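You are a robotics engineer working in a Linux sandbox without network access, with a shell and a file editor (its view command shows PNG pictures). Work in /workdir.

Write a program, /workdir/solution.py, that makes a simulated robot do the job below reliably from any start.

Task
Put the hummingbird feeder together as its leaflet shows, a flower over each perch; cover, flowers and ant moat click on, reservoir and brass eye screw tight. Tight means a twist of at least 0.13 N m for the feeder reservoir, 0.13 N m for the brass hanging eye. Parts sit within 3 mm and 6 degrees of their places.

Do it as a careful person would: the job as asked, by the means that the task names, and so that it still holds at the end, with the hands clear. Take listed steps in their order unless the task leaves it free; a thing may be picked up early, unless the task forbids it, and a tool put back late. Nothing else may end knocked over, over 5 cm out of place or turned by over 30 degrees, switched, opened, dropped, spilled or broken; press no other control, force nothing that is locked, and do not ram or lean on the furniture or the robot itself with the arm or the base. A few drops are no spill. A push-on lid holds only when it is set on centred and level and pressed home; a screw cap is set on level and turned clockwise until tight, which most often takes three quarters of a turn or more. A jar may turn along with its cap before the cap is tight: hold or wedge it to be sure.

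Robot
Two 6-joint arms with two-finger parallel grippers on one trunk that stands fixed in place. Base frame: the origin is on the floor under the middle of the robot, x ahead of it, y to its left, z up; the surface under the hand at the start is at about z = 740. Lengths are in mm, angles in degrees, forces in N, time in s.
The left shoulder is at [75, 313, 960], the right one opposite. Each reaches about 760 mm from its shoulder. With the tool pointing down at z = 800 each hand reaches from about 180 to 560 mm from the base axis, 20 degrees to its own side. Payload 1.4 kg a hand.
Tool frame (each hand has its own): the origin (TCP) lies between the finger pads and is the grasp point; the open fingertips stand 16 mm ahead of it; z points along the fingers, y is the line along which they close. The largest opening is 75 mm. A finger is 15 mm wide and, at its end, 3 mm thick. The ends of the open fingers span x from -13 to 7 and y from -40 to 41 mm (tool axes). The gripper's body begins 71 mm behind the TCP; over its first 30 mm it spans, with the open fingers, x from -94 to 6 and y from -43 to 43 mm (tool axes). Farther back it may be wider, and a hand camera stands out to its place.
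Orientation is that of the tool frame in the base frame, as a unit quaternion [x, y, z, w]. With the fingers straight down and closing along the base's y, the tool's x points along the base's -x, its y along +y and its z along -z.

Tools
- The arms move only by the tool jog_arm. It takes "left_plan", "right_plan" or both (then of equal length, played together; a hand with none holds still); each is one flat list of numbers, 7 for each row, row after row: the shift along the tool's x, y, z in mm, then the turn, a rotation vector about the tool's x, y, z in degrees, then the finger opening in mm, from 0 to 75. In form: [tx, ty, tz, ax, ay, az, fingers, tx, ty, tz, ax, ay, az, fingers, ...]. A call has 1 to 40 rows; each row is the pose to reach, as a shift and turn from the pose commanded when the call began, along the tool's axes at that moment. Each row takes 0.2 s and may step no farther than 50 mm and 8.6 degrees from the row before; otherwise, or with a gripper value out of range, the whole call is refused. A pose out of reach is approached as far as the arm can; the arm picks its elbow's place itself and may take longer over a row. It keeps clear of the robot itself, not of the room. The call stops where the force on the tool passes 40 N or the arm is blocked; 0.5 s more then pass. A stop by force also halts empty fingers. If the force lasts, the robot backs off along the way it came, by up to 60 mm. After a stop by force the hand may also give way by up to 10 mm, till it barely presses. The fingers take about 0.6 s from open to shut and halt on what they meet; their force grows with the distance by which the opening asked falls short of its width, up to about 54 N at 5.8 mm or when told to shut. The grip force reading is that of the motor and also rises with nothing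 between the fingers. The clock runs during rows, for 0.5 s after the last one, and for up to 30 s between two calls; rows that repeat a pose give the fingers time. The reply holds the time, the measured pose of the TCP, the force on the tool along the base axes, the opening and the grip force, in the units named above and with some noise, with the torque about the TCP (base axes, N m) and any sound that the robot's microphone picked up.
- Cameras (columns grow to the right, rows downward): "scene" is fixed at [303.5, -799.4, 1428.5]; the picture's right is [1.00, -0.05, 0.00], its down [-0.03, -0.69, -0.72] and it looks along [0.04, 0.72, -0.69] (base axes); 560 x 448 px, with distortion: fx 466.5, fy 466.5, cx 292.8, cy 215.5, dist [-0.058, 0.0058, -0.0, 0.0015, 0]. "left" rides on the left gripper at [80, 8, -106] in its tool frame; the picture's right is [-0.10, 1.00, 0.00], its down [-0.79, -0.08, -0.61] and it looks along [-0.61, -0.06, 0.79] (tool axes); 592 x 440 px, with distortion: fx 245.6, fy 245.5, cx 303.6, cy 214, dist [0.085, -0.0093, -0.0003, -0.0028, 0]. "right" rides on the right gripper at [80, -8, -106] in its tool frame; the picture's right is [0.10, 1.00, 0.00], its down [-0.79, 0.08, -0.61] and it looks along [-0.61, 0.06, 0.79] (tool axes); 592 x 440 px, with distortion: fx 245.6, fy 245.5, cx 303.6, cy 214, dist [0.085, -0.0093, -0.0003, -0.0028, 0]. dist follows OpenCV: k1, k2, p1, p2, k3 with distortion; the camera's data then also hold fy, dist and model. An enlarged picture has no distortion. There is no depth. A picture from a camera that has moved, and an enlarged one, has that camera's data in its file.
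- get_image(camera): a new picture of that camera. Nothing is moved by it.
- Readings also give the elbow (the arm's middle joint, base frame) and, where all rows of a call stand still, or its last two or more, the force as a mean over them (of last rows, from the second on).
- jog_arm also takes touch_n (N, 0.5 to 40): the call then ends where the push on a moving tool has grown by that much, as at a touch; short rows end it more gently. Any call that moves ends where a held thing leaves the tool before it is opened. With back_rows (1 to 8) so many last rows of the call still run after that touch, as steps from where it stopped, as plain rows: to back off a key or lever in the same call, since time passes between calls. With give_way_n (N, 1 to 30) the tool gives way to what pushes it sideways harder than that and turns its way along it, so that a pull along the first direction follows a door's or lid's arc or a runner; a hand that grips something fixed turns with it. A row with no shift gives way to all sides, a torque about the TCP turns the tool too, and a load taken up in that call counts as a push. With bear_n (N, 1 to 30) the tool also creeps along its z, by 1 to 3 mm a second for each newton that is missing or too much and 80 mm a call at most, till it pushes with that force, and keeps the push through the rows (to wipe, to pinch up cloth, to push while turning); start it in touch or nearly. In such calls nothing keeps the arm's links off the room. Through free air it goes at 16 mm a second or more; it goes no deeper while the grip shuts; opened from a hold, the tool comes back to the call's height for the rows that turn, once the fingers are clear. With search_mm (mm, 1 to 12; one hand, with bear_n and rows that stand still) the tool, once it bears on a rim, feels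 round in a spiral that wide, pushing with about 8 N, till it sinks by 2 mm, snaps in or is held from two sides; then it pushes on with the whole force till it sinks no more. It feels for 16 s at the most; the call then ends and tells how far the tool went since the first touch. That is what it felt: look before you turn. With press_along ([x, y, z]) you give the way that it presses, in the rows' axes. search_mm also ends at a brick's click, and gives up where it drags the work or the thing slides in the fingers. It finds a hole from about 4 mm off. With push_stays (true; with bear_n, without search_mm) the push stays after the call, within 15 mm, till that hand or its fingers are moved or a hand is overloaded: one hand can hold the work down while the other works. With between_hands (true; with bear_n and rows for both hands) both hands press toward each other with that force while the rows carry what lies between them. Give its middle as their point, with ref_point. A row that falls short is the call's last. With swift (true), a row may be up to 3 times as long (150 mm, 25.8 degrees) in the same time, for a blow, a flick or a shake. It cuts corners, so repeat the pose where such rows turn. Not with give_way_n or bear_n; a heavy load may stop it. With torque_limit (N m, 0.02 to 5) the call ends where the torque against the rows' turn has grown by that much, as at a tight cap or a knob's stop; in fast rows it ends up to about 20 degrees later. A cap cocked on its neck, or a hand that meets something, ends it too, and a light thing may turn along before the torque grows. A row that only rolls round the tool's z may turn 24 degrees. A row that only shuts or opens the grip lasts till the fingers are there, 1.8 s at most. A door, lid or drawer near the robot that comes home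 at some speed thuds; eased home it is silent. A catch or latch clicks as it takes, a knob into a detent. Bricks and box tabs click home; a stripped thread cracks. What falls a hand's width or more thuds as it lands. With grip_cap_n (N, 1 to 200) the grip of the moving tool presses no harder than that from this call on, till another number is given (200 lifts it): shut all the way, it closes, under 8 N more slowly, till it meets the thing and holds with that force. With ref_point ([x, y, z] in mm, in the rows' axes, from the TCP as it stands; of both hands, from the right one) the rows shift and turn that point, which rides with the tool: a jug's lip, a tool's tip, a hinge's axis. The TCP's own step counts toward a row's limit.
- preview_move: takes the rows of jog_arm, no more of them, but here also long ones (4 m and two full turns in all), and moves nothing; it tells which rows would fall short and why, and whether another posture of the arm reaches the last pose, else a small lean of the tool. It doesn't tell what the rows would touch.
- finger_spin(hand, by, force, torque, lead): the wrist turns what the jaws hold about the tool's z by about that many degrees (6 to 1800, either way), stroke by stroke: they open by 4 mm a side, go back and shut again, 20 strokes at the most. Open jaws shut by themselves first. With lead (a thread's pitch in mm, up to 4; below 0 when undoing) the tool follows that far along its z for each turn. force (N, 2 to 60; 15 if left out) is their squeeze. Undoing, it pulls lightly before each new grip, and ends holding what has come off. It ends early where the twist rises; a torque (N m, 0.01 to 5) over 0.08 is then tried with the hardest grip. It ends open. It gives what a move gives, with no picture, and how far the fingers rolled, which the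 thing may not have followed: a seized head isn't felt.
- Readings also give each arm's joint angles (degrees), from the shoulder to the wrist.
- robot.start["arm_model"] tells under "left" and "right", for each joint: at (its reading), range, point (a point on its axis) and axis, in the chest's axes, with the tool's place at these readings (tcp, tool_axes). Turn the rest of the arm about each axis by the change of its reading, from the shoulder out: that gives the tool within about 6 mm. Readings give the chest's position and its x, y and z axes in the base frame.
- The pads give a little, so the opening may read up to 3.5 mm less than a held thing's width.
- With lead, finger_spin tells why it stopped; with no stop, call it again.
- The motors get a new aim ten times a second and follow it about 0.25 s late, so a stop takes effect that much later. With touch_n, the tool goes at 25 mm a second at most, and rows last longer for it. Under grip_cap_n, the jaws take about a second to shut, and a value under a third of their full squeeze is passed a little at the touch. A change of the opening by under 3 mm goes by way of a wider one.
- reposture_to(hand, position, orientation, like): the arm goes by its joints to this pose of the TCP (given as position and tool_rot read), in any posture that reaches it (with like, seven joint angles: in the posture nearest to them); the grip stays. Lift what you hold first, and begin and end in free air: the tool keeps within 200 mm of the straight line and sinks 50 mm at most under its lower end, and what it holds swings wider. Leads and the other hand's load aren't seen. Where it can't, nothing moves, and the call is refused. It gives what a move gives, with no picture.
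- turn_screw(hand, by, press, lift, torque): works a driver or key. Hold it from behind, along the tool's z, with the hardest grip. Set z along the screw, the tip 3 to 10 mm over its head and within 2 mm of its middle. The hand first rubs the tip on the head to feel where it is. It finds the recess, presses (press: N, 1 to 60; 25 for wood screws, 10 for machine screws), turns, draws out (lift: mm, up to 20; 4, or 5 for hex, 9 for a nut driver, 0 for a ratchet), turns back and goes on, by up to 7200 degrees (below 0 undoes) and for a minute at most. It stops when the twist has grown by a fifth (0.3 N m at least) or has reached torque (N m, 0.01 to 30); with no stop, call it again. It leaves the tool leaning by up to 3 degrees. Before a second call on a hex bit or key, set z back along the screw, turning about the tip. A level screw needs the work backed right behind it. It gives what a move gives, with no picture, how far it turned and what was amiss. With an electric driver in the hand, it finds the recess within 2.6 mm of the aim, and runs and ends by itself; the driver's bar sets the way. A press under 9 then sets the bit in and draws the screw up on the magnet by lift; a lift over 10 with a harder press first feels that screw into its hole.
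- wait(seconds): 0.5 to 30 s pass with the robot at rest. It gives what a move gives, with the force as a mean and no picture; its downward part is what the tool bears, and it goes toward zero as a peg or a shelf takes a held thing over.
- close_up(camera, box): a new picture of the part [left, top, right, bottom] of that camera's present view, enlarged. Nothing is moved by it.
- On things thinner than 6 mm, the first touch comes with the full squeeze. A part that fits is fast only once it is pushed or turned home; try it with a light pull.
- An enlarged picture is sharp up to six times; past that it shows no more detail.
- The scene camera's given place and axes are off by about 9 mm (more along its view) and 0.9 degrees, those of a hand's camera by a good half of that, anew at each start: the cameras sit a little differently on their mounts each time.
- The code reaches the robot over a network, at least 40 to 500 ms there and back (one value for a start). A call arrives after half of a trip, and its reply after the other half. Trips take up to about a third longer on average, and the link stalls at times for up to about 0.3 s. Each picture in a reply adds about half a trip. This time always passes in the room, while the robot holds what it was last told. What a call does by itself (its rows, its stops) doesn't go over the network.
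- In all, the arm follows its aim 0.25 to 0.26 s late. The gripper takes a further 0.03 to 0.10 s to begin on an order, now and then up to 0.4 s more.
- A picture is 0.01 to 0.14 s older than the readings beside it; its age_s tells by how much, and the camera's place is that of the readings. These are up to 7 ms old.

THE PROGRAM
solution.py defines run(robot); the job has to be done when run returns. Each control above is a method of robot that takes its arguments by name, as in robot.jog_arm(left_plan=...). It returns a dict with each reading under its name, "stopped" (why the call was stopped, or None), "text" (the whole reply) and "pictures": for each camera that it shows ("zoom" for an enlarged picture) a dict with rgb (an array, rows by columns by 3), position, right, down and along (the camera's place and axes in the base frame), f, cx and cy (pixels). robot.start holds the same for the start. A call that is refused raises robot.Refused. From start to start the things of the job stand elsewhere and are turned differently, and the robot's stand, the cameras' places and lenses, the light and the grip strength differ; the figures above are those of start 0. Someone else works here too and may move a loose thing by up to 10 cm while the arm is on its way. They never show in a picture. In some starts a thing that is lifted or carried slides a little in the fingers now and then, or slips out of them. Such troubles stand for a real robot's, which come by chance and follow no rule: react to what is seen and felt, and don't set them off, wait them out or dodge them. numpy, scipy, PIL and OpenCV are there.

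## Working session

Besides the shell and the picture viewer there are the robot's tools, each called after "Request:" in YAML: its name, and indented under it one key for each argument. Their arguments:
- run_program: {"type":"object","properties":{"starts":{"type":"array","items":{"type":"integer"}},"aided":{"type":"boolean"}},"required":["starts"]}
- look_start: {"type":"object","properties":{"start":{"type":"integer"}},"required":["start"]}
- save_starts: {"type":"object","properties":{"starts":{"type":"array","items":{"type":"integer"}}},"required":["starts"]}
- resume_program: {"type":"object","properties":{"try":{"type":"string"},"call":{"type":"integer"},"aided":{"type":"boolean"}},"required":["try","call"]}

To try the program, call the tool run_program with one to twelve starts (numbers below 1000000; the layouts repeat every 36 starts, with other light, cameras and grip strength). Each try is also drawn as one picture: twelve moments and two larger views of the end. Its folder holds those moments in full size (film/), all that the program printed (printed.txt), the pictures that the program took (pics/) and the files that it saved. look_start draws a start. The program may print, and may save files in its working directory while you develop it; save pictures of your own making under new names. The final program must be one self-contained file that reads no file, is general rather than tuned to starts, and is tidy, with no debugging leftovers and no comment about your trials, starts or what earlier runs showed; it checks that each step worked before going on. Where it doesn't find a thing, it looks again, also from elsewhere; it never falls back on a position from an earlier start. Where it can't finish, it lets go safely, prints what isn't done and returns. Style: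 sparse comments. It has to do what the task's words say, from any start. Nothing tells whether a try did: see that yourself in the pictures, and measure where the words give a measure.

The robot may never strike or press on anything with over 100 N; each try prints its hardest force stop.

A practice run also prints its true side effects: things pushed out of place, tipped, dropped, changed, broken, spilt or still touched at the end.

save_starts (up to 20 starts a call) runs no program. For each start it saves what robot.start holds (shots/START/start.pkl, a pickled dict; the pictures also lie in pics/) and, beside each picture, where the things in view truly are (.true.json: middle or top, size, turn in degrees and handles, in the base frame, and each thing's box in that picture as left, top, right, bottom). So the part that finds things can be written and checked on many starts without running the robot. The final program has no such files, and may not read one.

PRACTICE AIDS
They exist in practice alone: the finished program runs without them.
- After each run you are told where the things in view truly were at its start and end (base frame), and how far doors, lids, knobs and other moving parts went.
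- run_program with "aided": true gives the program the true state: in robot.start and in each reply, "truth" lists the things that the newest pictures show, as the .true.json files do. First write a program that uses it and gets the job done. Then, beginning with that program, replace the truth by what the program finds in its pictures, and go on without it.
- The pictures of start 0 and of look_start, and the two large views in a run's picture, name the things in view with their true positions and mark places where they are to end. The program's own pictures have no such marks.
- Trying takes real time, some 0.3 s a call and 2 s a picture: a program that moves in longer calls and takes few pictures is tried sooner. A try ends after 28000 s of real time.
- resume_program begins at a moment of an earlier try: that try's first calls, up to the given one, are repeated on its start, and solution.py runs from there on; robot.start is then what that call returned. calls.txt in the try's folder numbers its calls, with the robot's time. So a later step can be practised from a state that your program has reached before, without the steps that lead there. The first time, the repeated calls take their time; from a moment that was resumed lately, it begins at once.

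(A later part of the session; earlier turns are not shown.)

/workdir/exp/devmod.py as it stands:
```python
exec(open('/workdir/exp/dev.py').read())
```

```bash
cd /workdir; cat src/d_vision.py src/h_find.py
```

```text
# ---------------------------------------------------------------- pictures

# Pixel centres lie at whole numbers, and a coloured edge is found this many pixels inside the true one.
PIXEL_ORIGIN, EDGE_BIAS = -0.5, 0.25
TABLE_COLOUR = np.array([1.14, 1.0, 0.74])
# For each colour: a mix of red, green and blue that the table lacks, and its least share of the brightness.
KEYS = {
    "red": ((1.0, -1.55, 0.55), 0.22),
    "green": ((-1.0, 1.55, -0.55), 0.22),
    "yellow": ((0.0, 0.62, -1.0), 0.2),
    "brass": ((0.0, 0.62, -1.0), 0.18),
    "clear": ((-0.65, 0.0, 1.0), 0.045),
    "black": ((-0.33, -0.34, -0.33), 0.0),
    "dark": ((-0.6, -0.4, 0.0), 0.0),
}
# The range of log(blue / green), and the most of log(red / green).
BLUENESS = {"paper": (-0.23, 0.2, 0.3), "table": (-0.46, -0.23, 0.3), "wood": (-0.9, -0.47, 0.55)}


def soft(x):
    return np.clip(0.5 + 0.5 * x, 0, 1)


def likeness(rgb, colour):
    """How much the pixels look like a colour, from 0 to 1."""
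    r, g, b = rgb[..., 0], rgb[..., 1], rgb[..., 2]
    bright = (r + g + b) / 3 + 4
    if colour in BLUENESS:
        blue, red = np.log((b + 1) / (g + 1)), np.log((r + 1) / (g + 1))
        low, high, reddest = BLUENESS[colour]
        return soft(np.minimum(np.minimum(blue - low, high - blue), reddest - red) / 0.04) * (bright > 55)
    if colour == "black":
        return soft(np.log(80 / bright) / 0.4) * soft((0.5 - np.abs(np.log((r + 3) / (g + 3)) - 0.25)) / 0.15)
    if colour == "dark":
        return soft(np.log(85 / bright) / 0.7)
    mix, least = KEYS[colour]
    p = soft(((mix[0] * r + mix[1] * g + mix[2] * b) / bright - least) / (0.06 if colour == "clear" else 0.09))
    if colour in ("yellow", "brass"):
        p = p * soft((2.3 - r / (g + 2)) / 0.2)
    return p


class View:
    """A picture and the pose T of the camera that took it."""

    def __init__(self, picture, balance=1.0):
        self.rgb = cv2.GaussianBlur(picture["rgb"].astype(np.float32), (0, 0), 0.7) * np.float32(balance)
        self.glare = picture["rgb"].max(2) > 248
        self.size = np.array(self.rgb.shape[1::-1])
        self.f = picture["f"]
        self.scale = np.array([self.f, picture.get("fy", self.f)])
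        self.centre = np.array([picture["cx"], picture["cy"]]) + PIXEL_ORIGIN
        self.dist = np.array(picture.get("dist", np.zeros(5)), float)
        axes = np.array([picture["right"], picture["down"], picture["along"]], float).T
        self.T = pose(Rotation.from_matrix(axes).as_matrix(), picture["position"])
        self.screens, self.hand = [], []

    def open(self):
        """The pixels that the hand does not hide."""
        hidden = np.zeros(self.size[::-1], np.uint8)
        for shape, T in self.hand:
            hidden |= self.silhouette(shape, self.T @ T)
        return cv2.dilate(hidden, np.ones((2 * int(self.f / 90) + 1,) * 2)) == 0

    def hide(self, shape, T, spare):
        """Notes a shape that may hide others, give or take spare mm."""
        self.screens.append((shape.screen(inv(self.T) @ T), spare))

    def unhide(self):
        """Forgets all that may hide things but the hand."""
        self.screens = [(shape.screen(T), spare) for (shape, T), spare in zip(self.hand, (0.8, 2.0))]

    def pixels(self, points):
        """Pixels of points in the camera's frame."""
        x, y = (points[..., :2] / np.maximum(points[..., 2:], 1.0)).T
        k1, k2, p1, p2, _ = self.dist
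        r2 = np.minimum(x * x + y * y, 4.0)
        radial = 1 + k1 * r2 + k2 * r2 * r2
        return np.array([x * radial + 2 * p1 * x * y + p2 * (r2 + 2 * x * x),
                         y * radial + 2 * p2 * x * y + p1 * (r2 + 2 * y * y)]).T * self.scale + self.centre

    def project(self, points):
        return self.pixels(apply(inv(self.T), points))

    def inside(self, pixels, border=0):
        return ((pixels >= border) & (pixels <= self.size - 1 - border)).all(-1)

    def rays(self, pixels):
        x = (np.asarray(pixels, float).reshape(-1, 1, 2) - self.centre) / self.scale
        x = cv2.undistortPoints(x, np.eye(3), self.dist)[:, 0]
        return unit(np.c_[x, np.ones(len(x))]) @ self.T[:3, :3].T

    def on_level(self, pixels, z):
        rays = self.rays(pixels)
        return self.T[:3, 3] + rays * (z - self.T[2, 3]) / np.minimum(rays[:, 2:], -1e-3)

    def sample(self, pixels):
        u = np.asarray(pixels, np.float32)
        return cv2.remap(self.rgb, u[..., 0], u[..., 1], cv2.INTER_LINEAR, borderMode=cv2.BORDER_REPLICATE)

    def lookup(self, points, *layers):
        """The values of pixel maps at a grid of points; 0 outside the picture."""
        P = apply(inv(self.T), points.reshape(-1, 3))
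        u = np.where(P[:, 2:] > 0.4 * norm(P, axis=1)[:, None], self.pixels(P), -9)
        u = u.astype(np.float32).reshape(*points.shape[:2], 2)
        return [cv2.remap(layer.astype(np.float32), u[..., 0], u[..., 1], cv2.INTER_LINEAR) for layer in layers]

    def silhouette(self, shape, T, shrink=1):
        mask = np.zeros(self.size[::-1] // shrink, np.uint8)
        corners = np.round((self.project(apply(T, shape.V)) + 0.5) * 16 / shrink - 8).clip(-1e5, 1e5)
        facing = np.sum(shape.N * (shape.V[shape.F[:, 0]] - apply(inv(T), self.T[:3, 3])), 1) < 0
        for triangle in corners.astype(np.int32)[shape.F[facing]]:
            cv2.fillConvexPoly(mask, triangle, 1, shift=4)
        return mask


class Outline:
    """The edges of a shape that a view should show, sampled as points on the shape."""

    def __init__(self, view, shape, T, spacing=5.0):
        self.view, self.colour = view, shape.colour
        C = inv(view.T) @ T
        P, across, (rim, grazing, line), (edge, along) = shape.edges(C, spacing / view.f)
        normal = unit(view.pixels(P + 0.01 * across) - view.pixels(P))
        step = across * norm(P, axis=1)[:, None] / view.f
        screen = shape.screen(C)
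        keep = np.flatnonzero(P[:, 2] > 10)
        keep = keep[~covered(screen, P[keep], 0.7)]
        self.whole = max(len(keep), 1)
        keep = keep[view.inside(view.pixels(P[keep]), 3)]
        for other, spare in view.screens:
            for side in (-1, 1):
                clear = P[keep] + side * (spare * across[keep] + 2 * step[keep])
                keep = keep[~covered(other, clear, -6.0)]
        self.points, self.normal = apply(inv(C), P[keep]), normal[keep]
        self.edge, self.along = edge[keep], along[keep]  # dev
        outer = rim[keep] & ~covered(screen, P[keep] + 2.5 * step[keep])
        # A wall seen at a glancing angle mirrors the table, so the colour may end at either of its edges.
        self.outer = outer | (grazing[keep] & ~rim[keep])
        self.stripe = line[keep] & (shape.colour == "clear")
        self.worth = np.where(outer & ~grazing[keep] | self.stripe, 1.0, 0.35)

    def search(self, T, reach, inner):
        """Finds the picture's edge near each point; returns its pixel and how clear it is."""
        view = self.view
        at = view.project(apply(T, self.points))
        step = max(0.7, reach / 14)
        offsets = np.arange(-int(reach / step) - 4, int(reach / step) + 5) * step
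        line = at[:, None] + offsets[:, None] * self.normal[:, None]
        tangent = self.normal[:, None, ::-1] * (1.3, -1.3)
        rgb = (view.sample(line) + view.sample(line + tangent) + view.sample(line - tangent)) / 3
        like, key, bright = likeness(rgb, self.colour), rgb @ np.float32(KEYS[self.colour][0]), rgb.mean(2) + 12
        level = (bright[:, :-6] + bright[:, 6:]) / 2
        drop = (key[:, 2:-4] - key[:, 4:-2]) / level
        score = np.clip(drop, 0, None) * np.clip(like[:, :-6] - like[:, 6:], 0, 1) * self.outer[:, None] * 6
        if self.colour == "clear":
            red = (rgb[..., 0] - rgb[..., 1]) / bright
            ridge = red[:, 3:-3] - np.maximum(red[:, :-6], red[:, 6:])
            score = np.where(self.stripe[:, None], 5 * np.clip(ridge, 0, None), 2.5 * score)
        if inner:
            change = norm(rgb[:, 2:-4] - rgb[:, 4:-2], axis=2) / level
            plain = 2 * change * np.maximum(like[:, :-6], like[:, 6:] * ~self.outer[:, None])
            score = np.where((score.max(1) > 0.25)[:, None], score, np.minimum(plain, 0.25 + 0.1 * plain))
        offsets = offsets[3:-3]
        k = 1 + np.argmax((np.sqrt(score) * np.exp(-0.5 * (offsets / reach) ** 2))[:, 1:-1], 1)
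        a, b, c = (score[np.arange(len(k)), k + d] for d in (-1, 0, 1))
        fine = np.clip(0.5 * (a - c) / np.minimum(a - 2 * b + c, -1e-6), -1, 1)
        out = offsets[k] + fine * step + EDGE_BIAS * self.outer
        return at + out[:, None] * self.normal, np.clip((b - 0.06) / 0.4, 0, 1)

    def misfit(self, T, found):
        """Each point's distance from its edge in pixels, and its change with a nudge of T."""
        view, world = self.view, apply(T, self.points)
        P = apply(inv(view.T), world)
        at = view.pixels(P)
        slope = np.stack([np.sum((view.pixels(P + 0.01 * d) - at) * self.normal, 1) * 100
                          for d in view.T[:3, :3]], 1)
        return (np.sum((found - at) * self.normal, 1),
                np.c_[slope, np.radians(np.cross(world - T[:3, 3], slope))])


class Fit:
    """A shape's pose T, how well it is known (info), and the share of its edges that agree (score)."""

    def __init__(self, T, info=np.zeros((6, 6)), score=0.0, shown=0.0):
        self.T, self.info, self.score, self.shown = T, info, score, shown

    def blend(self, T, spread):
        """The pose that best agrees with the fit and with T, which is known to within spread."""
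        prior = np.diag(1.0 / np.square(spread))
        return nudged(self.T, np.linalg.solve(self.info + prior, prior @ gap(self.T, T)))


def fit(views, shapes, T, reach=4.0, slack=(8, 8, 8, 10, 10, 10), rounds=7):
    """Moves a shape until its edges lie on those of the views; slack is how far off T may be.

    A glossy rim makes a part look thinner or thicker, so the outline may also swell by some tenths of a mm.
    """
    prior, anchor, swell = np.diag(1.0 / np.square(np.r_[slack, 0.2])), T, 0.0
    for n in range(rounds):
        late = n >= rounds - 3
        matches = []
        for view, shape in zip(views, shapes if isinstance(shapes, list) else [shapes] * len(views)):
            per_mm = view.f / norm(T[:3, 3] - view.T[:3, 3])
            pixels = max(2.5, per_mm * max(0.55, reach * 0.55 ** max(n - 1, 0)))
            outline = Outline(view, shape, T, np.clip(shape.radius * per_mm / (40 if late else 16), 1.5, 12))
            if len(outline.points) > 5:
                matches.append((outline, per_mm, pixels / 3) + outline.search(T, pixels, late))
        if not matches:
            return Fit(T)
        for _ in range(3):
            info, pull = np.zeros((7, 7)), np.zeros(7)
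            agree = seen = whole = 0
            for outline, per_mm, spread, found, clear in matches:
                error, slope = outline.misfit(T, found)
                error, slope = error - swell * per_mm * outline.outer, np.c_[slope, per_mm * outline.outer]
                worth = outline.worth
                weight = np.sqrt(worth) * clear / (1 + (error / spread) ** 2) ** 2 / spread ** 2 * min(1, 40 / len(error))
                info += slope.T @ (slope * weight[:, None])
                pull += slope.T @ (error * weight)
                agree += worth @ ((np.abs(error) < max(1.6, 0.3 * per_mm)) & (clear > 0.25))
                seen += worth.sum()
                whole += worth.sum() * outline.whole / len(error)
            step = np.linalg.solve(info + prior, pull + prior @ np.r_[gap(T, anchor), -swell])
            T, swell = nudged(T, step[:6]), swell + step[6]
    info = info[:6, :6] - np.outer(info[6, :6], info[6, :6]) / (info[6, 6] + prior[6, 6])
    return Fit(T, info, agree / seen, seen / whole)


# ---------------------------------------------------------------- finding things

# How each part may lie: its tilt, or for an upright part on a support the height of its origin.
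RESTS = {
    "base": [np.eye(3)],
    "cover": [np.eye(3)],
    "perch": [rot_y(23), rot_y(-8) @ rot_x(180), rot_y(-90), 13.0]
             + [rot_x(side * tilt) @ rot_z(-side * 13) for side in (-1, 1) for tilt in (77, 90)],
    "flower": [np.eye(3), rot_x(180), rot_y(58), rot_y(58) @ rot_z(30), 6.5],
    "gasket": [np.eye(3)],
    "reservoir": [np.eye(3), rot_y(90)],
    "moat": [np.eye(3), rot_y(62), rot_y(80), rot_y(162)],
    "eye": [np.eye(3), rot_x(104), rot_x(-104)],
}
MAP_STEP = 4.0
MAP = np.stack(np.meshgrid(np.arange(80, 1000, MAP_STEP), np.arange(-780, 780, MAP_STEP), TABLE, indexing="ij"), -1)[:, :, 0]


def resting(kind, rest, yaw):
    """The pose of a part that lies with its middle over the origin."""
    shape = SHAPES[kind]
    R, z = (np.eye(3), rest) if np.isscalar(rest) else (rest, -(shape.shell @ rest[2]).min())
    R = rot_z(yaw) @ R
    return pose(R, np.r_[-(R @ shape.middle)[:2], TABLE + z])


@functools.lru_cache(None)
def resting_poses(kind):
    poses = []
    for rest in RESTS[kind]:
        period = SYMMETRY[kind] if np.isscalar(rest) or abs(rest[2, 2]) > 0.999 else 360
        poses += [resting(kind, rest, yaw) for yaw in range(0, max(period, 1), 15 if SYMMETRY[kind] >= 90 else 20)]
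    return np.array(poses)


@functools.lru_cache(None)
def surface_points(shape, n=4000):
    """Points spread evenly over a shape's surface."""
    A, B, C = shape.V[shape.F].transpose(1, 0, 2)
    area = np.cumsum(norm(np.cross(B - A, C - A), axis=1))
    k = np.searchsorted(area, (np.arange(n) + 0.5) / n * area[-1])
    u, v = np.sqrt(np.arange(n) * 0.754878 % 1)[:, None], (np.arange(n) * 0.569840 % 1)[:, None]
    return (A[k] * (1 - u) + B[k] * u * (1 - v) + C[k] * u * v).astype(np.float32)


def around(view, share):
    return np.ones((2 * int(view.f * share / 2) + 1,) * 2)


def blobs(view, colour, valid):
    """Masks of the patches of one colour."""
    green = view.rgb[..., 1]
    mask = likeness(view.rgb, colour) > 0.5
    if colour == "black":
        mask &= green < 0.5 * cv2.morphologyEx(green, cv2.MORPH_CLOSE, around(view, 0.15))
    mask = np.uint8(mask & valid)
    if colour == "clear":
        mask = cv2.morphologyEx(mask & ~view.glare, cv2.MORPH_CLOSE, around(view, 0.025))
        mask = cv2.morphologyEx(mask, cv2.MORPH_OPEN, around(view, 0.025))
    count, labels, stats, _ = cv2.connectedComponentsWithStats(mask)
    return [labels == k for k in range(1, count) if stats[k, cv2.CC_STAT_AREA] > (view.f / 55) ** 2]


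def shade(view, blob):
    """Whether a patch of either colour is rather brass or yellow."""
    red, green = view.rgb[..., 0], view.rgb[..., 1]
    beside = np.median(green[cv2.dilate(np.uint8(blob), around(view, 0.06)) > blob])
    brassy = 2.5 * np.log(np.median(red[blob] / green[blob])) - np.median(green[blob]) / beside > 0.1
    return "brass" if brassy else "yellow"


def match_blob(view, blob, valid, shape, poses, cells=36):
    """Poses of a shape, shifted along the table, by how well their silhouettes cover a blob, as (overlap, pose)."""
    camera, pixels = view.T[:3, 3], np.argwhere(blob)[:, ::-1]
    ray = unit(view.rays(pixels[::len(pixels) // 200 + 1]).mean(0))
    middles = poses[:, :3, :3] @ shape.middle + poses[:, :3, 3]
    far = (np.median(middles[:, 2]) - camera[2]) / min(ray[2], -0.01)
    R, cell = swing(UP, ray), 2.7 * shape.radius / cells
    area = len(pixels) * (far * (ray @ view.T[:3, 2]) ** 1.5 / view.f / cell) ** 2
    if ray[2] > -0.3 or not 0.04 < area / cells ** 2 < 0.75:
        return []
    grid = (np.stack(np.mgrid[:cells, :cells], -1) - (cells - 1) / 2) * cell
    seen, valid = (layer > 0.5 for layer in view.lookup(camera + far * ray + grid @ R.T[:2], blob, valid))
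    beyond = max(area - 1.2 * seen.sum(), 0)
    points, matches = surface_points(shape) - np.float32(shape.middle), []
    for T, middle in zip(poses, middles):
        P = points @ np.float32(T[:3, :3].T @ R)
        flat = P[:, :2] * (0.975 * far / cell / ((middle[2] - camera[2]) / ray[2] + P[:, 2:]))
        shift, step = np.zeros(2), np.zeros(2)
        for _ in range(2 if valid.all() else 4):
            shift = shift - step
            whole = np.zeros((cells, cells), bool)
            whole[tuple(np.clip(flat + np.float32(shift + cells / 2), 0, cells - 1).astype(int).T)] = True
            drawn = whole & valid
            step = grid[drawn].sum(0) / cell / max(drawn.sum(), 1)
        through = far * ray + R[:, :2] @ (shift - step) * cell
        overlap = (drawn & seen).sum() / ((drawn | seen).sum() + beyond) * (drawn.sum() / whole.sum()) ** 0.4
        matches.append((overlap, shifted(T, camera + through * (middle[2] - camera[2]) / through[2] - middle)))
    return sorted(matches, key=lambda match: -match[0])


def unhidden(view, things):
    """The pixels of a view that show neither the hand, the leaflet's print, a held part nor the feeder."""
    hidden = np.zeros(view.size[::-1], np.uint8)
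    for thing in things:
        if thing.hand or thing.parent or thing.kind == "base" and thing.examined:
            P = apply(inv(view.T) @ thing.T, thing.shape.shell)
            if (P[:, 2] > 0.4 * norm(P, axis=1)).all():
                grown = 2 * int(3 * view.f / P[:, 2].mean()) + 1
                hidden |= cv2.dilate(view.silhouette(thing.shape, thing.T), np.ones((grown, grown)))
        if thing.kind == "leaflet":
            y, z = np.mgrid[-218:219:10.9, 2:340:10]
            P = apply(inv(view.T) @ thing.T @ pose(rot_y(36)), np.c_[0 * y.ravel(), y.ravel(), z.ravel()])
            pixels = view.pixels(P[P[:, 2] > 0.45 * norm(P, axis=1)])
            if len(pixels):
                cv2.fillConvexPoly(hidden, cv2.convexHull(pixels.astype(np.int32)), 1)
    return view.open & (hidden == 0)


def presence(view, shape, T, valid):
    """The share of a shape that the view can show, and how much of that has the shape's colour."""
    P = apply(inv(view.T) @ T, surface_points(shape)[::17])
    pixels, shown = view.pixels(P), P[:, 2] > 0.5 * norm(P, axis=1)
    for screen, _ in view.screens[len(view.hand):]:
        shown &= ~covered(screen, P, 0.0)
    pixels = pixels[view.inside(pixels) & shown].round().astype(int)
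    pixels = pixels[valid[pixels[:, 1], pixels[:, 0]]]
    colour = likeness(view.rgb[pixels[:, 1], pixels[:, 0]], shape.colour)
    return len(pixels) / len(P), np.sum(colour > 0.5) / max(len(pixels), 1)


def turned_to_holes(view, T):
    """The cover's pose, turned about its axis until its holes lie on those of the view."""
    turns = np.arange(-45, 45, 0.5)
    rings = np.array([[apply(quarter, circle(radius, 12.5, 41, 12)) for quarter in QUARTERS] for radius in (3.9, 6.3)])
    points = carried(T @ spins(2, turns), rings.reshape(-1, 3))
    *rgb, shown = view.lookup(points, *np.moveaxis(view.rgb, 2, 0), view.open)
    inside, outside = np.moveaxis(np.stack(rgb, -1).reshape(len(turns), 2, 4, 12, 3), 1, 0)
    contrast = norm(inside - outside, axis=-1) / (norm(outside, axis=-1) + 20) * shown.reshape(-1, 2, 4, 12).min(1)
    match = np.sqrt(np.percentile(contrast, 30, axis=2)).sum(1)
    DEV.match = match  # dev
    return T @ pose(rot_z(turns[np.argmax(sum(np.roll(match, k) for k in range(-2, 3)))]))


def best_cover(view, members, T, reach):
    """The pose on the table near T at which the (shape, pose) members of a group best cover their colours."""
    maps = {colour: (likeness(view.rgb, colour) - 0.4) * view.open for colour in {shape.colour for shape, _ in members}}
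    steps = np.array(list(itertools.product(np.linspace(-1, 1, 11), np.linspace(-1, 1, 11), np.linspace(-1, 1, 9))))
    for shift, turn in ((reach, 40), (reach / 5, 10), (reach / 20, 3)):
        poses = shifted(T @ spins(2, steps[:, 2] * turn), steps * (shift, shift, 0))
        score = sum(view.lookup(carried(poses @ place, surface_points(shape, int(shape.radius ** 2 / 20) + 10)),
                                maps[shape.colour])[0].sum(1) for shape, place in members)
        T = poses[np.argmax(score)]
    return T


def alike(one, other):
    return KEYS[one.shape.colour][0] == KEYS[other.shape.colour][0]


def detect(views, kinds, things, table):
    """The parts of these kinds that the views show, the surest first, as (weight, Thing)."""
    found, valids = [], [unhidden(view, things) for view in views]
    for view, valid in zip(views, valids):
        for colour in {SHAPES[kind].colour for kind in kinds}:
            for blob, kind in itertools.product(blobs(view, colour, valid), SHAPES):
                if SHAPES[kind].colour == colour:
                    matches = match_blob(view, blob, valid, SHAPES[kind], resting_poses(kind))
                    doubt = 0.25 * (colour in ("brass", "yellow") and shade(view, blob) != colour)
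                    by_rest = {round(T[2, 3]): (overlap - doubt, Thing(kind, T), view) for overlap, T in matches[::-1]}
                    found += [entry for entry in by_rest.values() if entry[0] > max(0.33, matches[0][0] - doubt - 0.2)]
    groups = []
    for overlap, thing, view in sorted(found, key=lambda entry: -entry[0]):
        for first, votes in groups:
            if (first.kind == thing.kind and abs(first.T[2, 3] - thing.T[2, 3]) < 0.5
                    and norm(first.middle - thing.middle) < 14 + thing.shape.radius / 8):
                votes.setdefault(view, overlap)
                break
        else:
            groups.append((thing, {view: overlap}))
    ranked = []
    for thing, votes in groups:
        if table is None or table.margin(thing.middle) > -10:
            others = [presence(view, thing.shape, thing.T, valid) for view, valid in zip(views, valids)
                      if view not in votes and norm(view.T[:3, 3] - thing.middle) < 600]
            doubts = sum(shown > 0.8 and colour < 0.05 for shown, colour in others)
            usual = abs(thing.T[2, 3] - resting_poses(thing.kind)[0, 2, 3]) < 0.5
            weight = sum((overlap - 0.3) ** 2 for overlap in votes.values()) * (len(votes) / (len(votes) + doubts)) ** 2
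            ranked.append((weight * (1 if usual else 0.6), thing))
    kept = []
    for weight, thing in sorted(ranked, key=lambda entry: -entry[0]):
        if not any(alike(other, thing)
                   and norm(other.middle - thing.middle) < max(other.shape.radius, thing.shape.radius) for _, other in kept):
            kept.append((weight, thing))
    return [entry for entry in kept if entry[1].kind in kinds]


class Table:
    """The table top as the views show it, and the things on it that are not parts."""

    def __init__(self, views):
        def mosaic(colour, height):
            layers = np.array([view.lookup(MAP + UP * height, likeness(view.rgb, colour) * view.open, view.open)
                               for view in views])
            return layers[:, 0].max(0), layers[:, 0].sum(0) / (layers[:, 1].sum(0) + 0.05)

        free = cv2.morphologyEx(np.uint8(mosaic("table", 0)[0] > 0.6), cv2.MORPH_OPEN, np.ones((5, 5)))
        _, labels, stats, _ = cv2.connectedComponentsWithStats(free)
        if len(stats) < 2:
            raise Trouble("the table is not in view")
        self.edges = ConvexHull(MAP[labels == 1 + np.argmax(stats[1:, cv2.CC_STAT_AREA])][:, :2]).equations
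        top = self.margin(MAP) > 0
        wood = mosaic("wood", 14)[1] * top
        board = best_place(wood, lambda x, y: np.maximum(np.abs(x) - 125, np.abs(y) - 75), range(0, 180, 2))
        wood = wood * (Thing("board", board).distance(MAP + UP) > 12)
        stand = best_place(wood, lambda x, y: np.hypot(x, y) - 36, [0])
        leaflet = best_place(mosaic("paper", 0)[1] * (MAP[..., 0] > 500),
                             lambda x, y: np.where(x < 30, np.maximum(-x, np.abs(y) - 212), 99), range(-24, 25, 2))
        self.things = [Thing("board", board), Thing("stand", stand), Thing("leaflet", leaflet)]
        DEV.maps = free, wood  # dev

    def margin(self, points):
        return -(points[..., :2] @ self.edges[:, :2].T + self.edges[:, 2]).max(-1)


def best_place(layer, distance, yaws):
    """The pose at which a figure, given by the distance from its outline, best matches a map."""
    grid, best = np.stack(np.mgrid[-60:61, -60:61], -1) * MAP_STEP, (-np.inf, None)
    for yaw in yaws:
        d = distance(*np.moveaxis(grid @ rot_z(yaw)[:2, :2], -1, 0))
        kernel = np.clip(-d / 2, -1, 1) * (d < 20) * np.where(d < -20, 0.3, 1)
        score = cv2.filter2D(np.float32(layer - 0.35), -1, np.float32(kernel))
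        at = np.unravel_index(np.argmax(score), score.shape)
        best = max(best, (score[at], yaw, at))
    return pose(rot_z(best[1]), MAP[best[2]])
```

```bash
cd /workdir; cat src/a_geom.py src/c_parts.py src/e_kin.py
```

```text
"""Assembles the hummingbird feeder in the order of its leaflet.

Lengths are in mm and angles in degrees. A pose is a 4 x 4 matrix in the base frame.
"""
import collections
import contextlib
import functools
import itertools
import re

import cv2
import numpy as np
from scipy.spatial import ConvexHull
from scipy.spatial.transform import Rotation

TABLE = 740.0
UP = np.array([0.0, 0.0, 1.0])
DOWN = np.diag([-1.0, 1.0, -1.0])
HANDS = ("left", "right")
norm = np.linalg.norm


# ---------------------------------------------------------------- poses

def rot(vector):
    return cv2.Rodrigues(np.radians(np.asarray(vector, float)))[0]


def rot_x(angle):
    return rot([angle, 0, 0])


def rot_y(angle):
    return rot([0, angle, 0])


def rot_z(angle):
    return rot([0, 0, angle])


def rotvec(R):
    return Rotation.from_matrix(R).as_rotvec(degrees=True)


def pose(R=None, p=(0, 0, 0)):
    T = np.eye(4)
    if R is not None:
        T[:3, :3] = R
    T[:3, 3] = p
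    return T


def inv(T):
    return pose(T[:3, :3].T, -T[:3, :3].T @ T[:3, 3])


def apply(T, points):
    return np.asarray(points, float) @ T[:3, :3].T + T[:3, 3]


def shifted(T, by):
    T = T.copy()
    T[..., :3, 3] += by
    return T


def raised(T, by):
    return shifted(T, UP * by)


def nudged(T, d):
    """T shifted by d[:3] and turned about its own origin by d[3:]."""
    return pose(rot(d[3:]) @ T[:3, :3], T[:3, 3] + d[:3])


def gap(A, B):
    """The nudge that takes A to B."""
    return np.r_[B[:3, 3] - A[:3, 3], rotvec(B[:3, :3] @ A[:3, :3].T)]


def unit(v):
    return v / (norm(v, axis=-1, keepdims=True) + 1e-12)


def wrap(angle, period=360.0):
    return (angle + period / 2) % period - period / 2


def heading(v):
    return np.degrees(np.arctan2(v[1], v[0]))


def angle_between(a, b):
    return np.degrees(np.arccos(np.clip(unit(a) @ unit(b), -1, 1)))


def swing(a, b):
    """The shortest rotation that takes direction a to direction b."""
    return rot(unit(np.cross(a, b)) * angle_between(a, b))


def levelled(T):
    return pose(swing(T[:3, 2], UP) @ T[:3, :3], T[:3, 3])


# ---------------------------------------------------------------- the parts

QUARTERS = [pose(rot_z(a)) for a in (0, 90, 180, 270)]


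def square(x, half, z):
    return [(x - half, -half, z), (x + half, -half, z), (x + half, half, z), (x - half, half, z)]


SHAPES = {
    "base": Shape("red", [lathe([(0, 0), (59, 0), (59, 28), (55.8, 28)] + arc(53.8, 5, 2, 0, -90) + [(0, 3)], 72)]
                  + [placed(box((57.5, 79.5), (-10.5, 10.5), (0, 16.5)), T) for T in QUARTERS],
                  [apply(T, square(69, 4.5, 16.5)) for T in QUARTERS]),
    "cover": Shape("red", [lathe([(7.9, 0), (55, 0), (55, 7.2), (59.5, 7.2), (59.5, 10.3), (57, 12.5), (21, 12.5),
                                  (21, 33), (15.4, 33), (15.4, 14.9), (7.9, 14.9), (7.9, 0)], 72)],
                   [apply(T, circle(5, 12.5, 41, 20)) for T in QUARTERS]),
    "perch": Shape("green", [box((-6.9, 6.9), (-6.9, 6.9), (0, 13.8), 1.4), box((-4.05, 4.05), (-4.05, 4.05), (-11.5, 2), 0.8),
                             box((0, 35), (-2.85, 2.85), (3, 8.7), 1.2),
                             placed(lathe(arc(0, -12, 3, -90, 0) + arc(0, 12, 3, 0, 90), 12), pose(rot_x(90), (35, 0, 5.8)))],
                   creases=False),
    "flower": Shape("yellow", [lathe([(0, 0), (3.5, 0), (4.5, 1), (4.5, 9), (9, 9), (10.5, 12.5, 0.4), (11.3, 15.3, 2),
                                      (13, 20.9, 1.6), (12.9, 21, 1.6), (2, 16.9), (0, 16.9)], 48, 6)],
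                    [circle(2, 17.2, n=12)]),
    "gasket": Shape("black", [lathe([(8, 0), (14.5, 0), (14.5, 5.6), (8, 5.6), (8, 0)])]),
    "reservoir": Shape("clear", [lathe([(0, 0), (14.2, 0), (14.2, 19.3), (27.7, 39.2)] + arc(22.1, 109.1, 5.6, 0, 90)
                                       + [(8, 114.7), (8, 124), (0, 124)])],
                       [circle(28, z, n=48) for z in (53.8, 73.5, 93.3)]),
    "moat": Shape("red", [lathe([(0, 0), (16, 0), (16, 12), (23.1, 12), (26.5, 34), (23.4, 34), (20.5, 14), (7, 14),
                                 (7, 34), (3, 34), (3, 41), (2, 42), (0, 42)])]),
    "eye": Shape("brass", [lathe([(0, 0), (8.85, 0), (8.85, 10), (4, 13), (0, 13)], 32),
                           placed(lathe(arc(11.8, 0, 2.35, -180, 180, 11), 32), pose(rot_x(90), (0, 0, 26)))]),
}


def fingers(width, length=5):
    """The two fingers in the tool's frame."""
    levels = ((16, 3.9, -6.4, 0, 0, 1.5, 1.7), (12.9, 7, -9.8, 0, 0, 1.8, 2), (-14.1, 7.3, -32, 0.2, 0.6, 6.4, 6.5),
              (-37.7, 7.4, -57.9, 2.5, 3.5, 16, 18), (-62, 7.4, -100, 3, 3.5, 27, 27))
    V = np.array([(x, width / 2 + y, z) for z, front, back, a, b, c, d in levels[:length]
                  for x, y in ((front, a), (front, c), (back, d), (back, b))])
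    F = [(0, 1, 2), (0, 2, 3)]
    for k, i in itertools.product(range(0, len(V) - 4, 4), range(4)):
        j = (i + 1) % 4
        F += [(k + i, k + 4 + j, k + j), (k + i, k + 4 + i, k + 4 + j)]
    F = np.array(F)
    return Shape("dark", [(V, F), (V * (1, -1, 1), F[:, ::-1])], creases=False)


PALM = Shape("dark", [box((-100, 9), (-62, 62), (-100, -60))])


class Tube:
    def __init__(self, outer, low, high, inner=None):
        self.radii = (-outer if inner is None else inner, outer)
        self.span = np.array([self.radii, (low, high)], float)

    def distance(self, p):
        return distance_to_span(np.stack([np.hypot(p[..., 0], p[..., 1]), p[..., 2]], -1), self.span)


class Block:
    def __init__(self, xs, ys, zs, R=np.eye(3)):
        self.span, self.R = np.array([xs, ys, zs], float), R

    def distance(self, p):
        return distance_to_span(p @ self.R, self.span)


def distance_to_span(p, span):
    d = np.maximum(span[:, 0] - p, p - span[:, 1])
    return norm(np.maximum(d, 0), axis=-1) + np.minimum(d.max(-1), 0)


SOLIDS = {
    "base": [Tube(59, 0, 28, 55.8), Tube(59, 0, 3)]
            + [Block((57, 79.5), (-10.5, 10.5), (0, 16.5), T[:3, :3]) for T in QUARTERS],
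    "cover": [Tube(59.5, 0, 12.5), Tube(21, 0, 33, 15.4)],
    "perch": [Block((-7, 7), (-7, 7), (0, 14)), Block((-4, 4), (-4, 4), (-12, 0)),
              Block((0, 35), (-3, 3), (3, 9)), Block((32, 38), (-15, 15), (3, 9))],
    "flower": [Tube(4.5, 0, 9), Tube(11, 9, 15), Tube(14, 15, 21)],
    "gasket": [Tube(14.5, 0, 5.6)],
    "reservoir": [Tube(14.2, 0, 20), Tube(21, 20, 30), Tube(28, 30, 115), Tube(8, 115, 124)],
    "moat": [Tube(16, 0, 12), Tube(26.5, 12, 34), Tube(3, 34, 42)],
    "eye": [Tube(9, 0, 12), Block((-14.2, 14.2), (-2.4, 2.4), (12, 40.2))],
    "board": [Block((-125, 125), (-75, 75), (0, 14)), Block((-123, 123), (-61, 61), (0, 19))],
    "stand": [Tube(36, 0, 17)],
    "robot": [Block((-300, 156), (-432, 432), (76, 138))]
             + [Block((-20, 150), (y - 80, y + 80), (100, 300)) for y in (-300, 300)],
    "leaflet": [Block((-4, 200), (-212, 212), (0, 330), rot_y(36))],
}
EXTENTS = {kind: max(norm(np.abs(solid.span).max(1)) for solid in solids) for kind, solids in SOLIDS.items()}
COUNTS = {"base": 1, "cover": 1, "perch": 4, "flower": 4, "gasket": 1, "reservoir": 1, "moat": 1, "eye": 1}
# The turn about its own axis after which a part looks the same; 0 for any turn.
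SYMMETRY = {"base": 90, "cover": 90, "perch": 360, "flower": 60, "gasket": 0, "reservoir": 0, "moat": 0, "eye": 180}
ORDER = ("cover", "perch", "flower", "gasket", "reservoir", "moat", "eye")
# The steps in which a part may be turned on its seat.
TURN_STEPS = {"cover": 90, "perch": 360, "flower": 20, "gasket": 15, "reservoir": 15, "moat": 15, "eye": 10}
# Screwing tends to drag the cover clockwise, so it goes on turned this far the other way.
COVER_LEAD = 1.5
# What each part goes on, and where.
SEATS = {
    "cover": ("base", [pose(rot_z(COVER_LEAD), (0, 0, 21.2))]),
    "perch": ("base", [T @ pose(p=(69, 0, 16.5)) for T in QUARTERS]),
    "flower": ("cover", [T @ pose(p=(41, 0, 3.3)) for T in QUARTERS]),
    "gasket": ("cover", [pose(p=(0, 0, 14))]),
    "reservoir": ("cover", [pose(p=(0, 0, 20))]),
    "moat": ("reservoir", [pose(p=(0, 0, 115))]),
    "eye": ("moat", [pose(p=(0, 0, 34))]),
}
# How far above its seat a part meets the rim of its hole.
ENTRY = {"cover": 6.8, "perch": 11.5, "flower": 9, "gasket": 19, "reservoir": 13, "moat": 9, "eye": 8}


def nearest_turn(kind, T, like):
    """Of the poses in which a part looks as it does at T, the one nearest to another."""
    R = T[:3, :3].T @ like[:3, :3]
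    turn = np.degrees(np.arctan2(R[1, 0] - R[0, 1], R[0, 0] + R[1, 1]))
    return T @ pose(rot_z(turn - (wrap(turn, SYMMETRY[kind]) if SYMMETRY[kind] else 0)))


# ---------------------------------------------------------------- kinematics

# The left arm; the right one is its mirror image. Per joint: the step to it, its axis and its sense.
SHOULDER = np.array([60.0, 300.0, 960.0])
LINKS = (((0, 0, 0), 2, -1), ((20, 0, 0), 1, 1), ((0, 0, 264), 1, 1),
         ((-60, 0, 245), 1, 1), ((0, 0, 74), 0, -1), ((0, 0, 0), 1, 1))
FLANGE = pose(rot_x(90), (44, -166.3, 0))
LIMITS = np.array([(-148, 173), (-88, 118), (2, 175), (-88, 88), (2, 178), (-118, 118)], float)
JOINTS = [0, 1, 3, 4, 5, 6]
MIRROR = {"left": np.ones(4), "right": np.array([1.0, -1.0, 1.0, 1.0])}


def spins(axis, angles):
    """Poses that turn about one coordinate axis."""
    a, i, j = np.radians(angles), (axis + 1) % 3, (axis + 2) % 3
    T = np.tile(np.eye(4), np.shape(a) + (1, 1))
    T[..., i, i] = T[..., j, j] = np.cos(a)
    T[..., j, i], T[..., i, j] = np.sin(a), -np.sin(a)
    return T


def forward(hand, q):
    """The tool's pose, and the joints' axes and places, for joint angles q[..., 6]."""
    T, axes, places, m = pose(p=SHOULDER), [], [], MIRROR[hand]
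    for j, (step, axis, sense) in enumerate(LINKS):
        turn = spins(axis, sense * q[..., j])
        turn[..., :3, 3] = step
        T = T @ turn
        axes.append(sense * T[..., :3, axis] * m[:3] * m[1])
        places.append(T[..., :3, 3] * m[:3])
    return T @ FLANGE * np.outer(m, m), np.stack(axes, -2), np.stack(places, -2)


def inverse(hand, T):
    """Joint angles for tool poses T[..., 4, 4], and how many degrees they keep from their limits."""
    m = MIRROR[hand]
    wrist = T * np.outer(m, m) @ inv(FLANGE)
    x, y, z = np.moveaxis(wrist[..., :3, 3] - SHOULDER, -1, 0)
    q0 = -np.degrees(np.arctan2(y, x))
    R = spins(2, q0) @ wrist
    pitch = np.arctan2(R[..., 0, 1], R[..., 2, 1]) + np.pi
    r, z = np.hypot(x, y) - 20 - 74 * np.sin(pitch), z - 74 * np.cos(pitch)
    upper, lower, kink = 264, np.hypot(60, 245), np.arctan2(60, 245)
    bend = np.arccos(np.clip((r * r + z * z - upper ** 2 - lower ** 2) / (2 * upper * lower), -1, 1))
    q1 = np.arctan2(r, z) - np.arctan2(lower * np.sin(bend), upper + lower * np.cos(bend))
    q = np.degrees(np.stack([np.radians(q0), q1, bend + kink, pitch - q1 - bend - kink,
                             np.arccos(np.clip(R[..., 1, 1], -1, 1)), np.arctan2(-R[..., 1, 0], R[..., 1, 2])], -1))
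    spare = np.minimum(q - LIMITS[:, 0], LIMITS[:, 1] - q).min(-1)
    return q, np.minimum(spare, np.minimum(np.degrees(bend) - 12, 70 - np.abs(q[..., 4] - 90)))


def leverage(axes, places, point):
    """The nudge at a point per degree about each axis, as columns."""
    return np.vstack([np.radians(np.cross(axes, point - places)).T, axes.T])


def gravity(hand, q):
    """The torque of the arm's own weight on each joint, in N m."""
    T, axes, places = forward(hand, q)
    hand_middle = T[..., :3, 3] + T[..., :3, :3] @ (-44, 0, -110)
    masses = ((1, 1.2, places[..., 1:3, :].mean(-2)), (2, 0.9, places[..., 2:4, :].mean(-2)),
              (4, 0.8, places[..., 4, :]), (5, 0.9, hand_middle))
    return sum(kg * (np.arange(6) <= last) * np.sum(np.cross(at[..., None, :] - places, -0.00981 * UP) * axes, -1)
               for last, kg, at in masses)
```

```bash
cd /workdir; cat dev.sh; cat build.py; cat exp/dev.py; cat exp/rv.py; cat exp/ed.py
```

```text
#!/bin/bash
cat > /workdir/solution.py <<F
import sys; sys.path.insert(0,'/workdir/exp')
from devmod import *
Job.patience=${1:-5}
@guarded
def run(robot): Job(robot).assemble()
F
import glob,re,sys
s=''
for f in sorted(glob.glob('/workdir/src/*.py')):
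    s+=''.join(l for l in open(f) if not l.rstrip().endswith('# dev')).rstrip('\n')+'\n\n\n'
s=s.rstrip('\n')+'\n'
assert 'DEV' not in s
compile(s,'solution','exec')
open(sys.argv[1] if len(sys.argv)>1 else '/workdir/solution.py','w').write(s)
print(len(s.split('\n')),'lines; longest',max(map(len,s.split('\n'))))
import os; os.environ['OPENBLAS_NUM_THREADS']='1'
import sys,pickle,time,glob,json
sys.path.insert(0,'/workdir/exp'); sys.path.insert(0,'/workdir')
PIXEL_ORIGIN=-0.5; EDGE_BIAS=0.25
class _Dev:
    n=0; t=0; f=None; truth={}
    def log(s,name,k,r):
        s.n+=1; s.t=r.get('time',s.t)
        if s.f is None: s.f=open('log.pkl','wb')
        if r.get('heard'): s.say('HEARD',r['heard'])
        if r.get('pictures'):
            for t in r.get('truth',[]): s.seen[t['name'],tuple(t['centre'])]=thing_of(t)
        q=dict(r); q['pictures']={c:{a:b for a,b in p.items() if a!='rgb'} for c,p in r.get('pictures',{}).items()}
        pickle.dump((name,k,q),s.f); s.f.flush()
    def note(s,tag,**k):
        if s.f: pickle.dump(('note',tag,k),s.f); s.f.flush()
    def settle(s,arm,i,miss): s.note('settle',i=i,miss=miss,q=arm.q,aim=arm.aim,hand=arm.hand)
    def text(s,r): return ' | '.join(l for l in r['text'].split('\n') if not l.startswith(('left_','right_','chest','time','right joints','left joints')))
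    quiet=False
    def route(s,arm,spare,ends,n):
        if spare<0 or ends<5: s.say('route',arm.hand,'spare %.1f ends %.1f stops %d'%(spare,ends,n))
    def fit(s,view,shape,T0,found,tag,quiet=False):
        if not (quiet or s.quiet): s.say('fit',tag,'score %.2f shown %.2f'%(found.score,found.shown),gap(T0,found.T))
        os.makedirs('dbg',exist_ok=True); cv2.imwrite('dbg/%03d_%s.jpg'%(view.call,tag.replace(' ','_')),draw(view,shape,found.T,txt='%d %s %.2f'%(view.call,tag,found.score)))
    def view(s,v): v.call=s.n; s.note('view',call=s.n,T=v.T,bent=v.bent,hand=v.arm.hand,tool=v.arm.T,width=v.arm.width)
    def save(s,cell,name='state'):
        r=cell.robot; cell.robot=None; cs=[a.call for a in cell.arms]
        for a in cell.arms: a.call=None
        pickle.dump((s.n,cell),open('%s_%d.pkl'%(name,s.n),'wb')); cell.robot=r
        for a,c in zip(cell.arms,cs): a.call=c
    def load(s,robot,f):
        s.n,cell=pickle.load(open('/workdir/runs/'+f,'rb')); cell.robot=robot
        for a in cell.arms: a.call=cell.call; a.__dict__.setdefault('failures',[])
        for t in cell.things: t.__dict__.setdefault('looks',0)
        return cell
    out=None
    def say(s,*a): print('[%d %.0fs %.0fc]'%(s.n,s.t,time.process_time()),*a,file=s.out or sys.stdout,flush=True)
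    def plan(s,part,p,via): s.say('plan',part.kind,part.middle.round(),'tilt %.0f'%angle_between(part.T[:3,2],UP),'cost %.1f'%p.cost,p.arm.hand,'lean',p.grasp.lean,'w',p.grasp.width,'open',p.opening,'tool %.0f > %.0f'%(angle_between((part.T@p.grasp.T)[:3,2],-UP),angle_between((p.goal@p.grasp.T)[:3,2],-UP)),'VIA %s'%p.goal[:2,3].round() if via else '')
    def survey(s,c):
        out=[]
        for t in c.things:
            u=[x for x in s.seen.values() if x.kind==t.kind]
            if u and not t.parent: m=lambda x: x.middle if x.shape else x.T[:3,3]; out.append('%s %.0f'%(t.kind[:3],min(norm(m(t)-m(x)) for x in u)))
        s.say('survey errors',' '.join(out)); s.save(c)
    def trouble(s,c,t):
        import traceback; s.say('TROUBLE',t,' < '.join('%s:%d'%(x.name,x.lineno) for x in traceback.extract_tb(t.__traceback__)[::-1][:6])); s.save(c)
    seen={}
DEV=_Dev()
for _f in sorted(glob.glob('/workdir/src/*.py')): exec(compile(open(_f).read(),_f,'exec'))
cv2.setNumThreads(1); np.set_printoptions(precision=2,suppress=True,linewidth=170)
def draw(view,shape,T,im=None,txt='',gain=1.25):
    if im is None: im=np.clip(view.rgb[:,:,::-1]*gain,0,255).astype(np.uint8).copy()
    o=Outline(view,shape,T,5)
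    for u,ou in zip(view.project(apply(T,o.points)),o.outer): cv2.circle(im,(int(u[0]*8+.5),int(u[1]*8+.5)),11,(255,0,0) if ou else (255,255,0),-1,cv2.LINE_AA,3)
    if txt: cv2.putText(im,txt,(4,28),0,0.9,(255,255,255),2)
    return im
NAMES={'feeder base':'base','feeder cover':'cover','perch':'perch','feeder flower':'flower','rubber gasket':'gasket','ant moat':'moat','brass hanging eye':'eye','feeder reservoir':'reservoir','drying board':'board','bottle stand':'stand','feeder leaflet':'leaflet'}
def thing_of(t):
    k=NAMES[t['name']]; c=np.array(t['centre']); R=rot_z(t['yaw'])
    if k=='leaflet': R=rot_z(t['yaw']+90); return Thing(k,pose(R,np.r_[c[:2]-96*R[:2,0],TABLE]))
    if k not in SHAPES: return Thing(k,pose(R,np.r_[c[:2],TABLE]))
    if k=='perch': R=R@rot_y(23)
    if k=='flower': R=R@rot_z(30)
    return Thing(k,pose(R,c-R@SHAPES[k].middle))
def load_log(d):
    L=[]
    with open(d+'/log.pkl','rb') as f:
        while True:
            try: L.append(pickle.load(f))
            except Exception: return L
def guarded(f):
    def run(robot):
        DEV.out=open('say.txt','w'); DEV.pry=4*(int(robot.start['left_position'][0]*10)%3==0); DEV.say('pry',DEV.pry)
        try: f(robot)
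        except Exception as e:
            import traceback; DEV.say('CRASH',repr(e),' < '.join('%s:%d'%(x.name,x.lineno) for x in traceback.extract_tb(e.__traceback__)[::-1][:7]))
        DEV.say('end'); print('end',DEV.n,'calls %.0f s, cpu %.0f'%(DEV.t,time.process_time()))
    return run
def truth(c,arm,*kinds):
    r=c.call('get_image',camera=arm.hand)
    DEV.say('truth',[(NAMES[t['name']],t['centre'],t['yaw'],t.get('tilt')) for t in r['truth'] if NAMES[t['name']] in kinds])
def kinds(c,k): return [t for t in c.things if t.kind==k]
def load_views(d,n0=0):
    """call number -> (View as given, log record) for a run; n0 = calls repeated before it"""
    from PIL import Image
    files=sorted([f for f in glob.glob('/workdir/runs/'+d+'/pics/*.png') if not os.path.basename(f).startswith('000')],key=lambda f:int(os.path.basename(f).split('_')[0]))
    out={}; n=n0; i=0
    for name,k,r in load_log('/workdir/runs/'+d):
        if name=='note': continue
        n+=1
        for cam,p in r.get('pictures',{}).items():
            out[n]=(files[i],p,r); i+=1
    return out
def view_of(rec,balance=1.0):
    from PIL import Image
    return View(dict(rec[1],rgb=np.array(Image.open(rec[0]).convert('RGB'))),balance)
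import sys; sys.path.insert(0,'/workdir/exp')
from devmod import *
def views_of(run,calls,cell):
    V=load_views(run); notes={k['call']:k for name,tag,k in load_log('/workdir/runs/'+run) if name=='note' and tag=='view'}
    out=[]
    for n in calls:
        k=notes[n]; arm=[a for a in cell.arms if a.hand==k['hand']][0]
        v=view_of(V[n],arm.balance); v.T=k['T']; eye=inv(k['tool'])@k['T']
        v.hand=[(fingers(max(k['width'],0)),inv(eye)),(PALM,inv(eye))]; v.unhide(); v.arm=arm; v.bent=k['bent']; v.call=n; v.truth=V[n][2].get('truth',[]); v.tool=k['tool']; out.append(v)
    return out
def state(run,n):
    fs=sorted(int(re.findall(r'state_(\d+)',f)[0]) for f in glob.glob('/workdir/runs/%s/state_*.pkl'%run))
    return DEV.load(None,'%s/state_%d.pkl'%(run,max([k for k in fs if k<=n],default=fs[0])))
def sheet(ims,cols=4,w=400,f='/workdir/tmp/m.png'):
    ims=[cv2.resize(i,(w,w*3//4),interpolation=cv2.INTER_AREA) for i in ims]; ims+=[0*ims[0]]*(-len(ims)%cols)
    cv2.imwrite(f,np.vstack([np.hstack(ims[i:i+cols]) for i in range(0,len(ims),cols)]))
def sub(f,a,b,n=1):
    f='/workdir/'+f if not f.startswith('/') else f
    s=open(f).read(); assert s.count(a)>=1,('missing',f,a); assert n==0 or s.count(a)==n,('count',s.count(a),a); open(f,'w').write(s.replace(a,b))
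def cut(f,a,b,new):
    """replaces from the start of a up to (not including) b"""
    f='/workdir/'+f; s=open(f).read(); i=s.index(a); j=s.index(b,i+1) if b else len(s); open(f,'w').write(s[:i]+new+s[j:])
```

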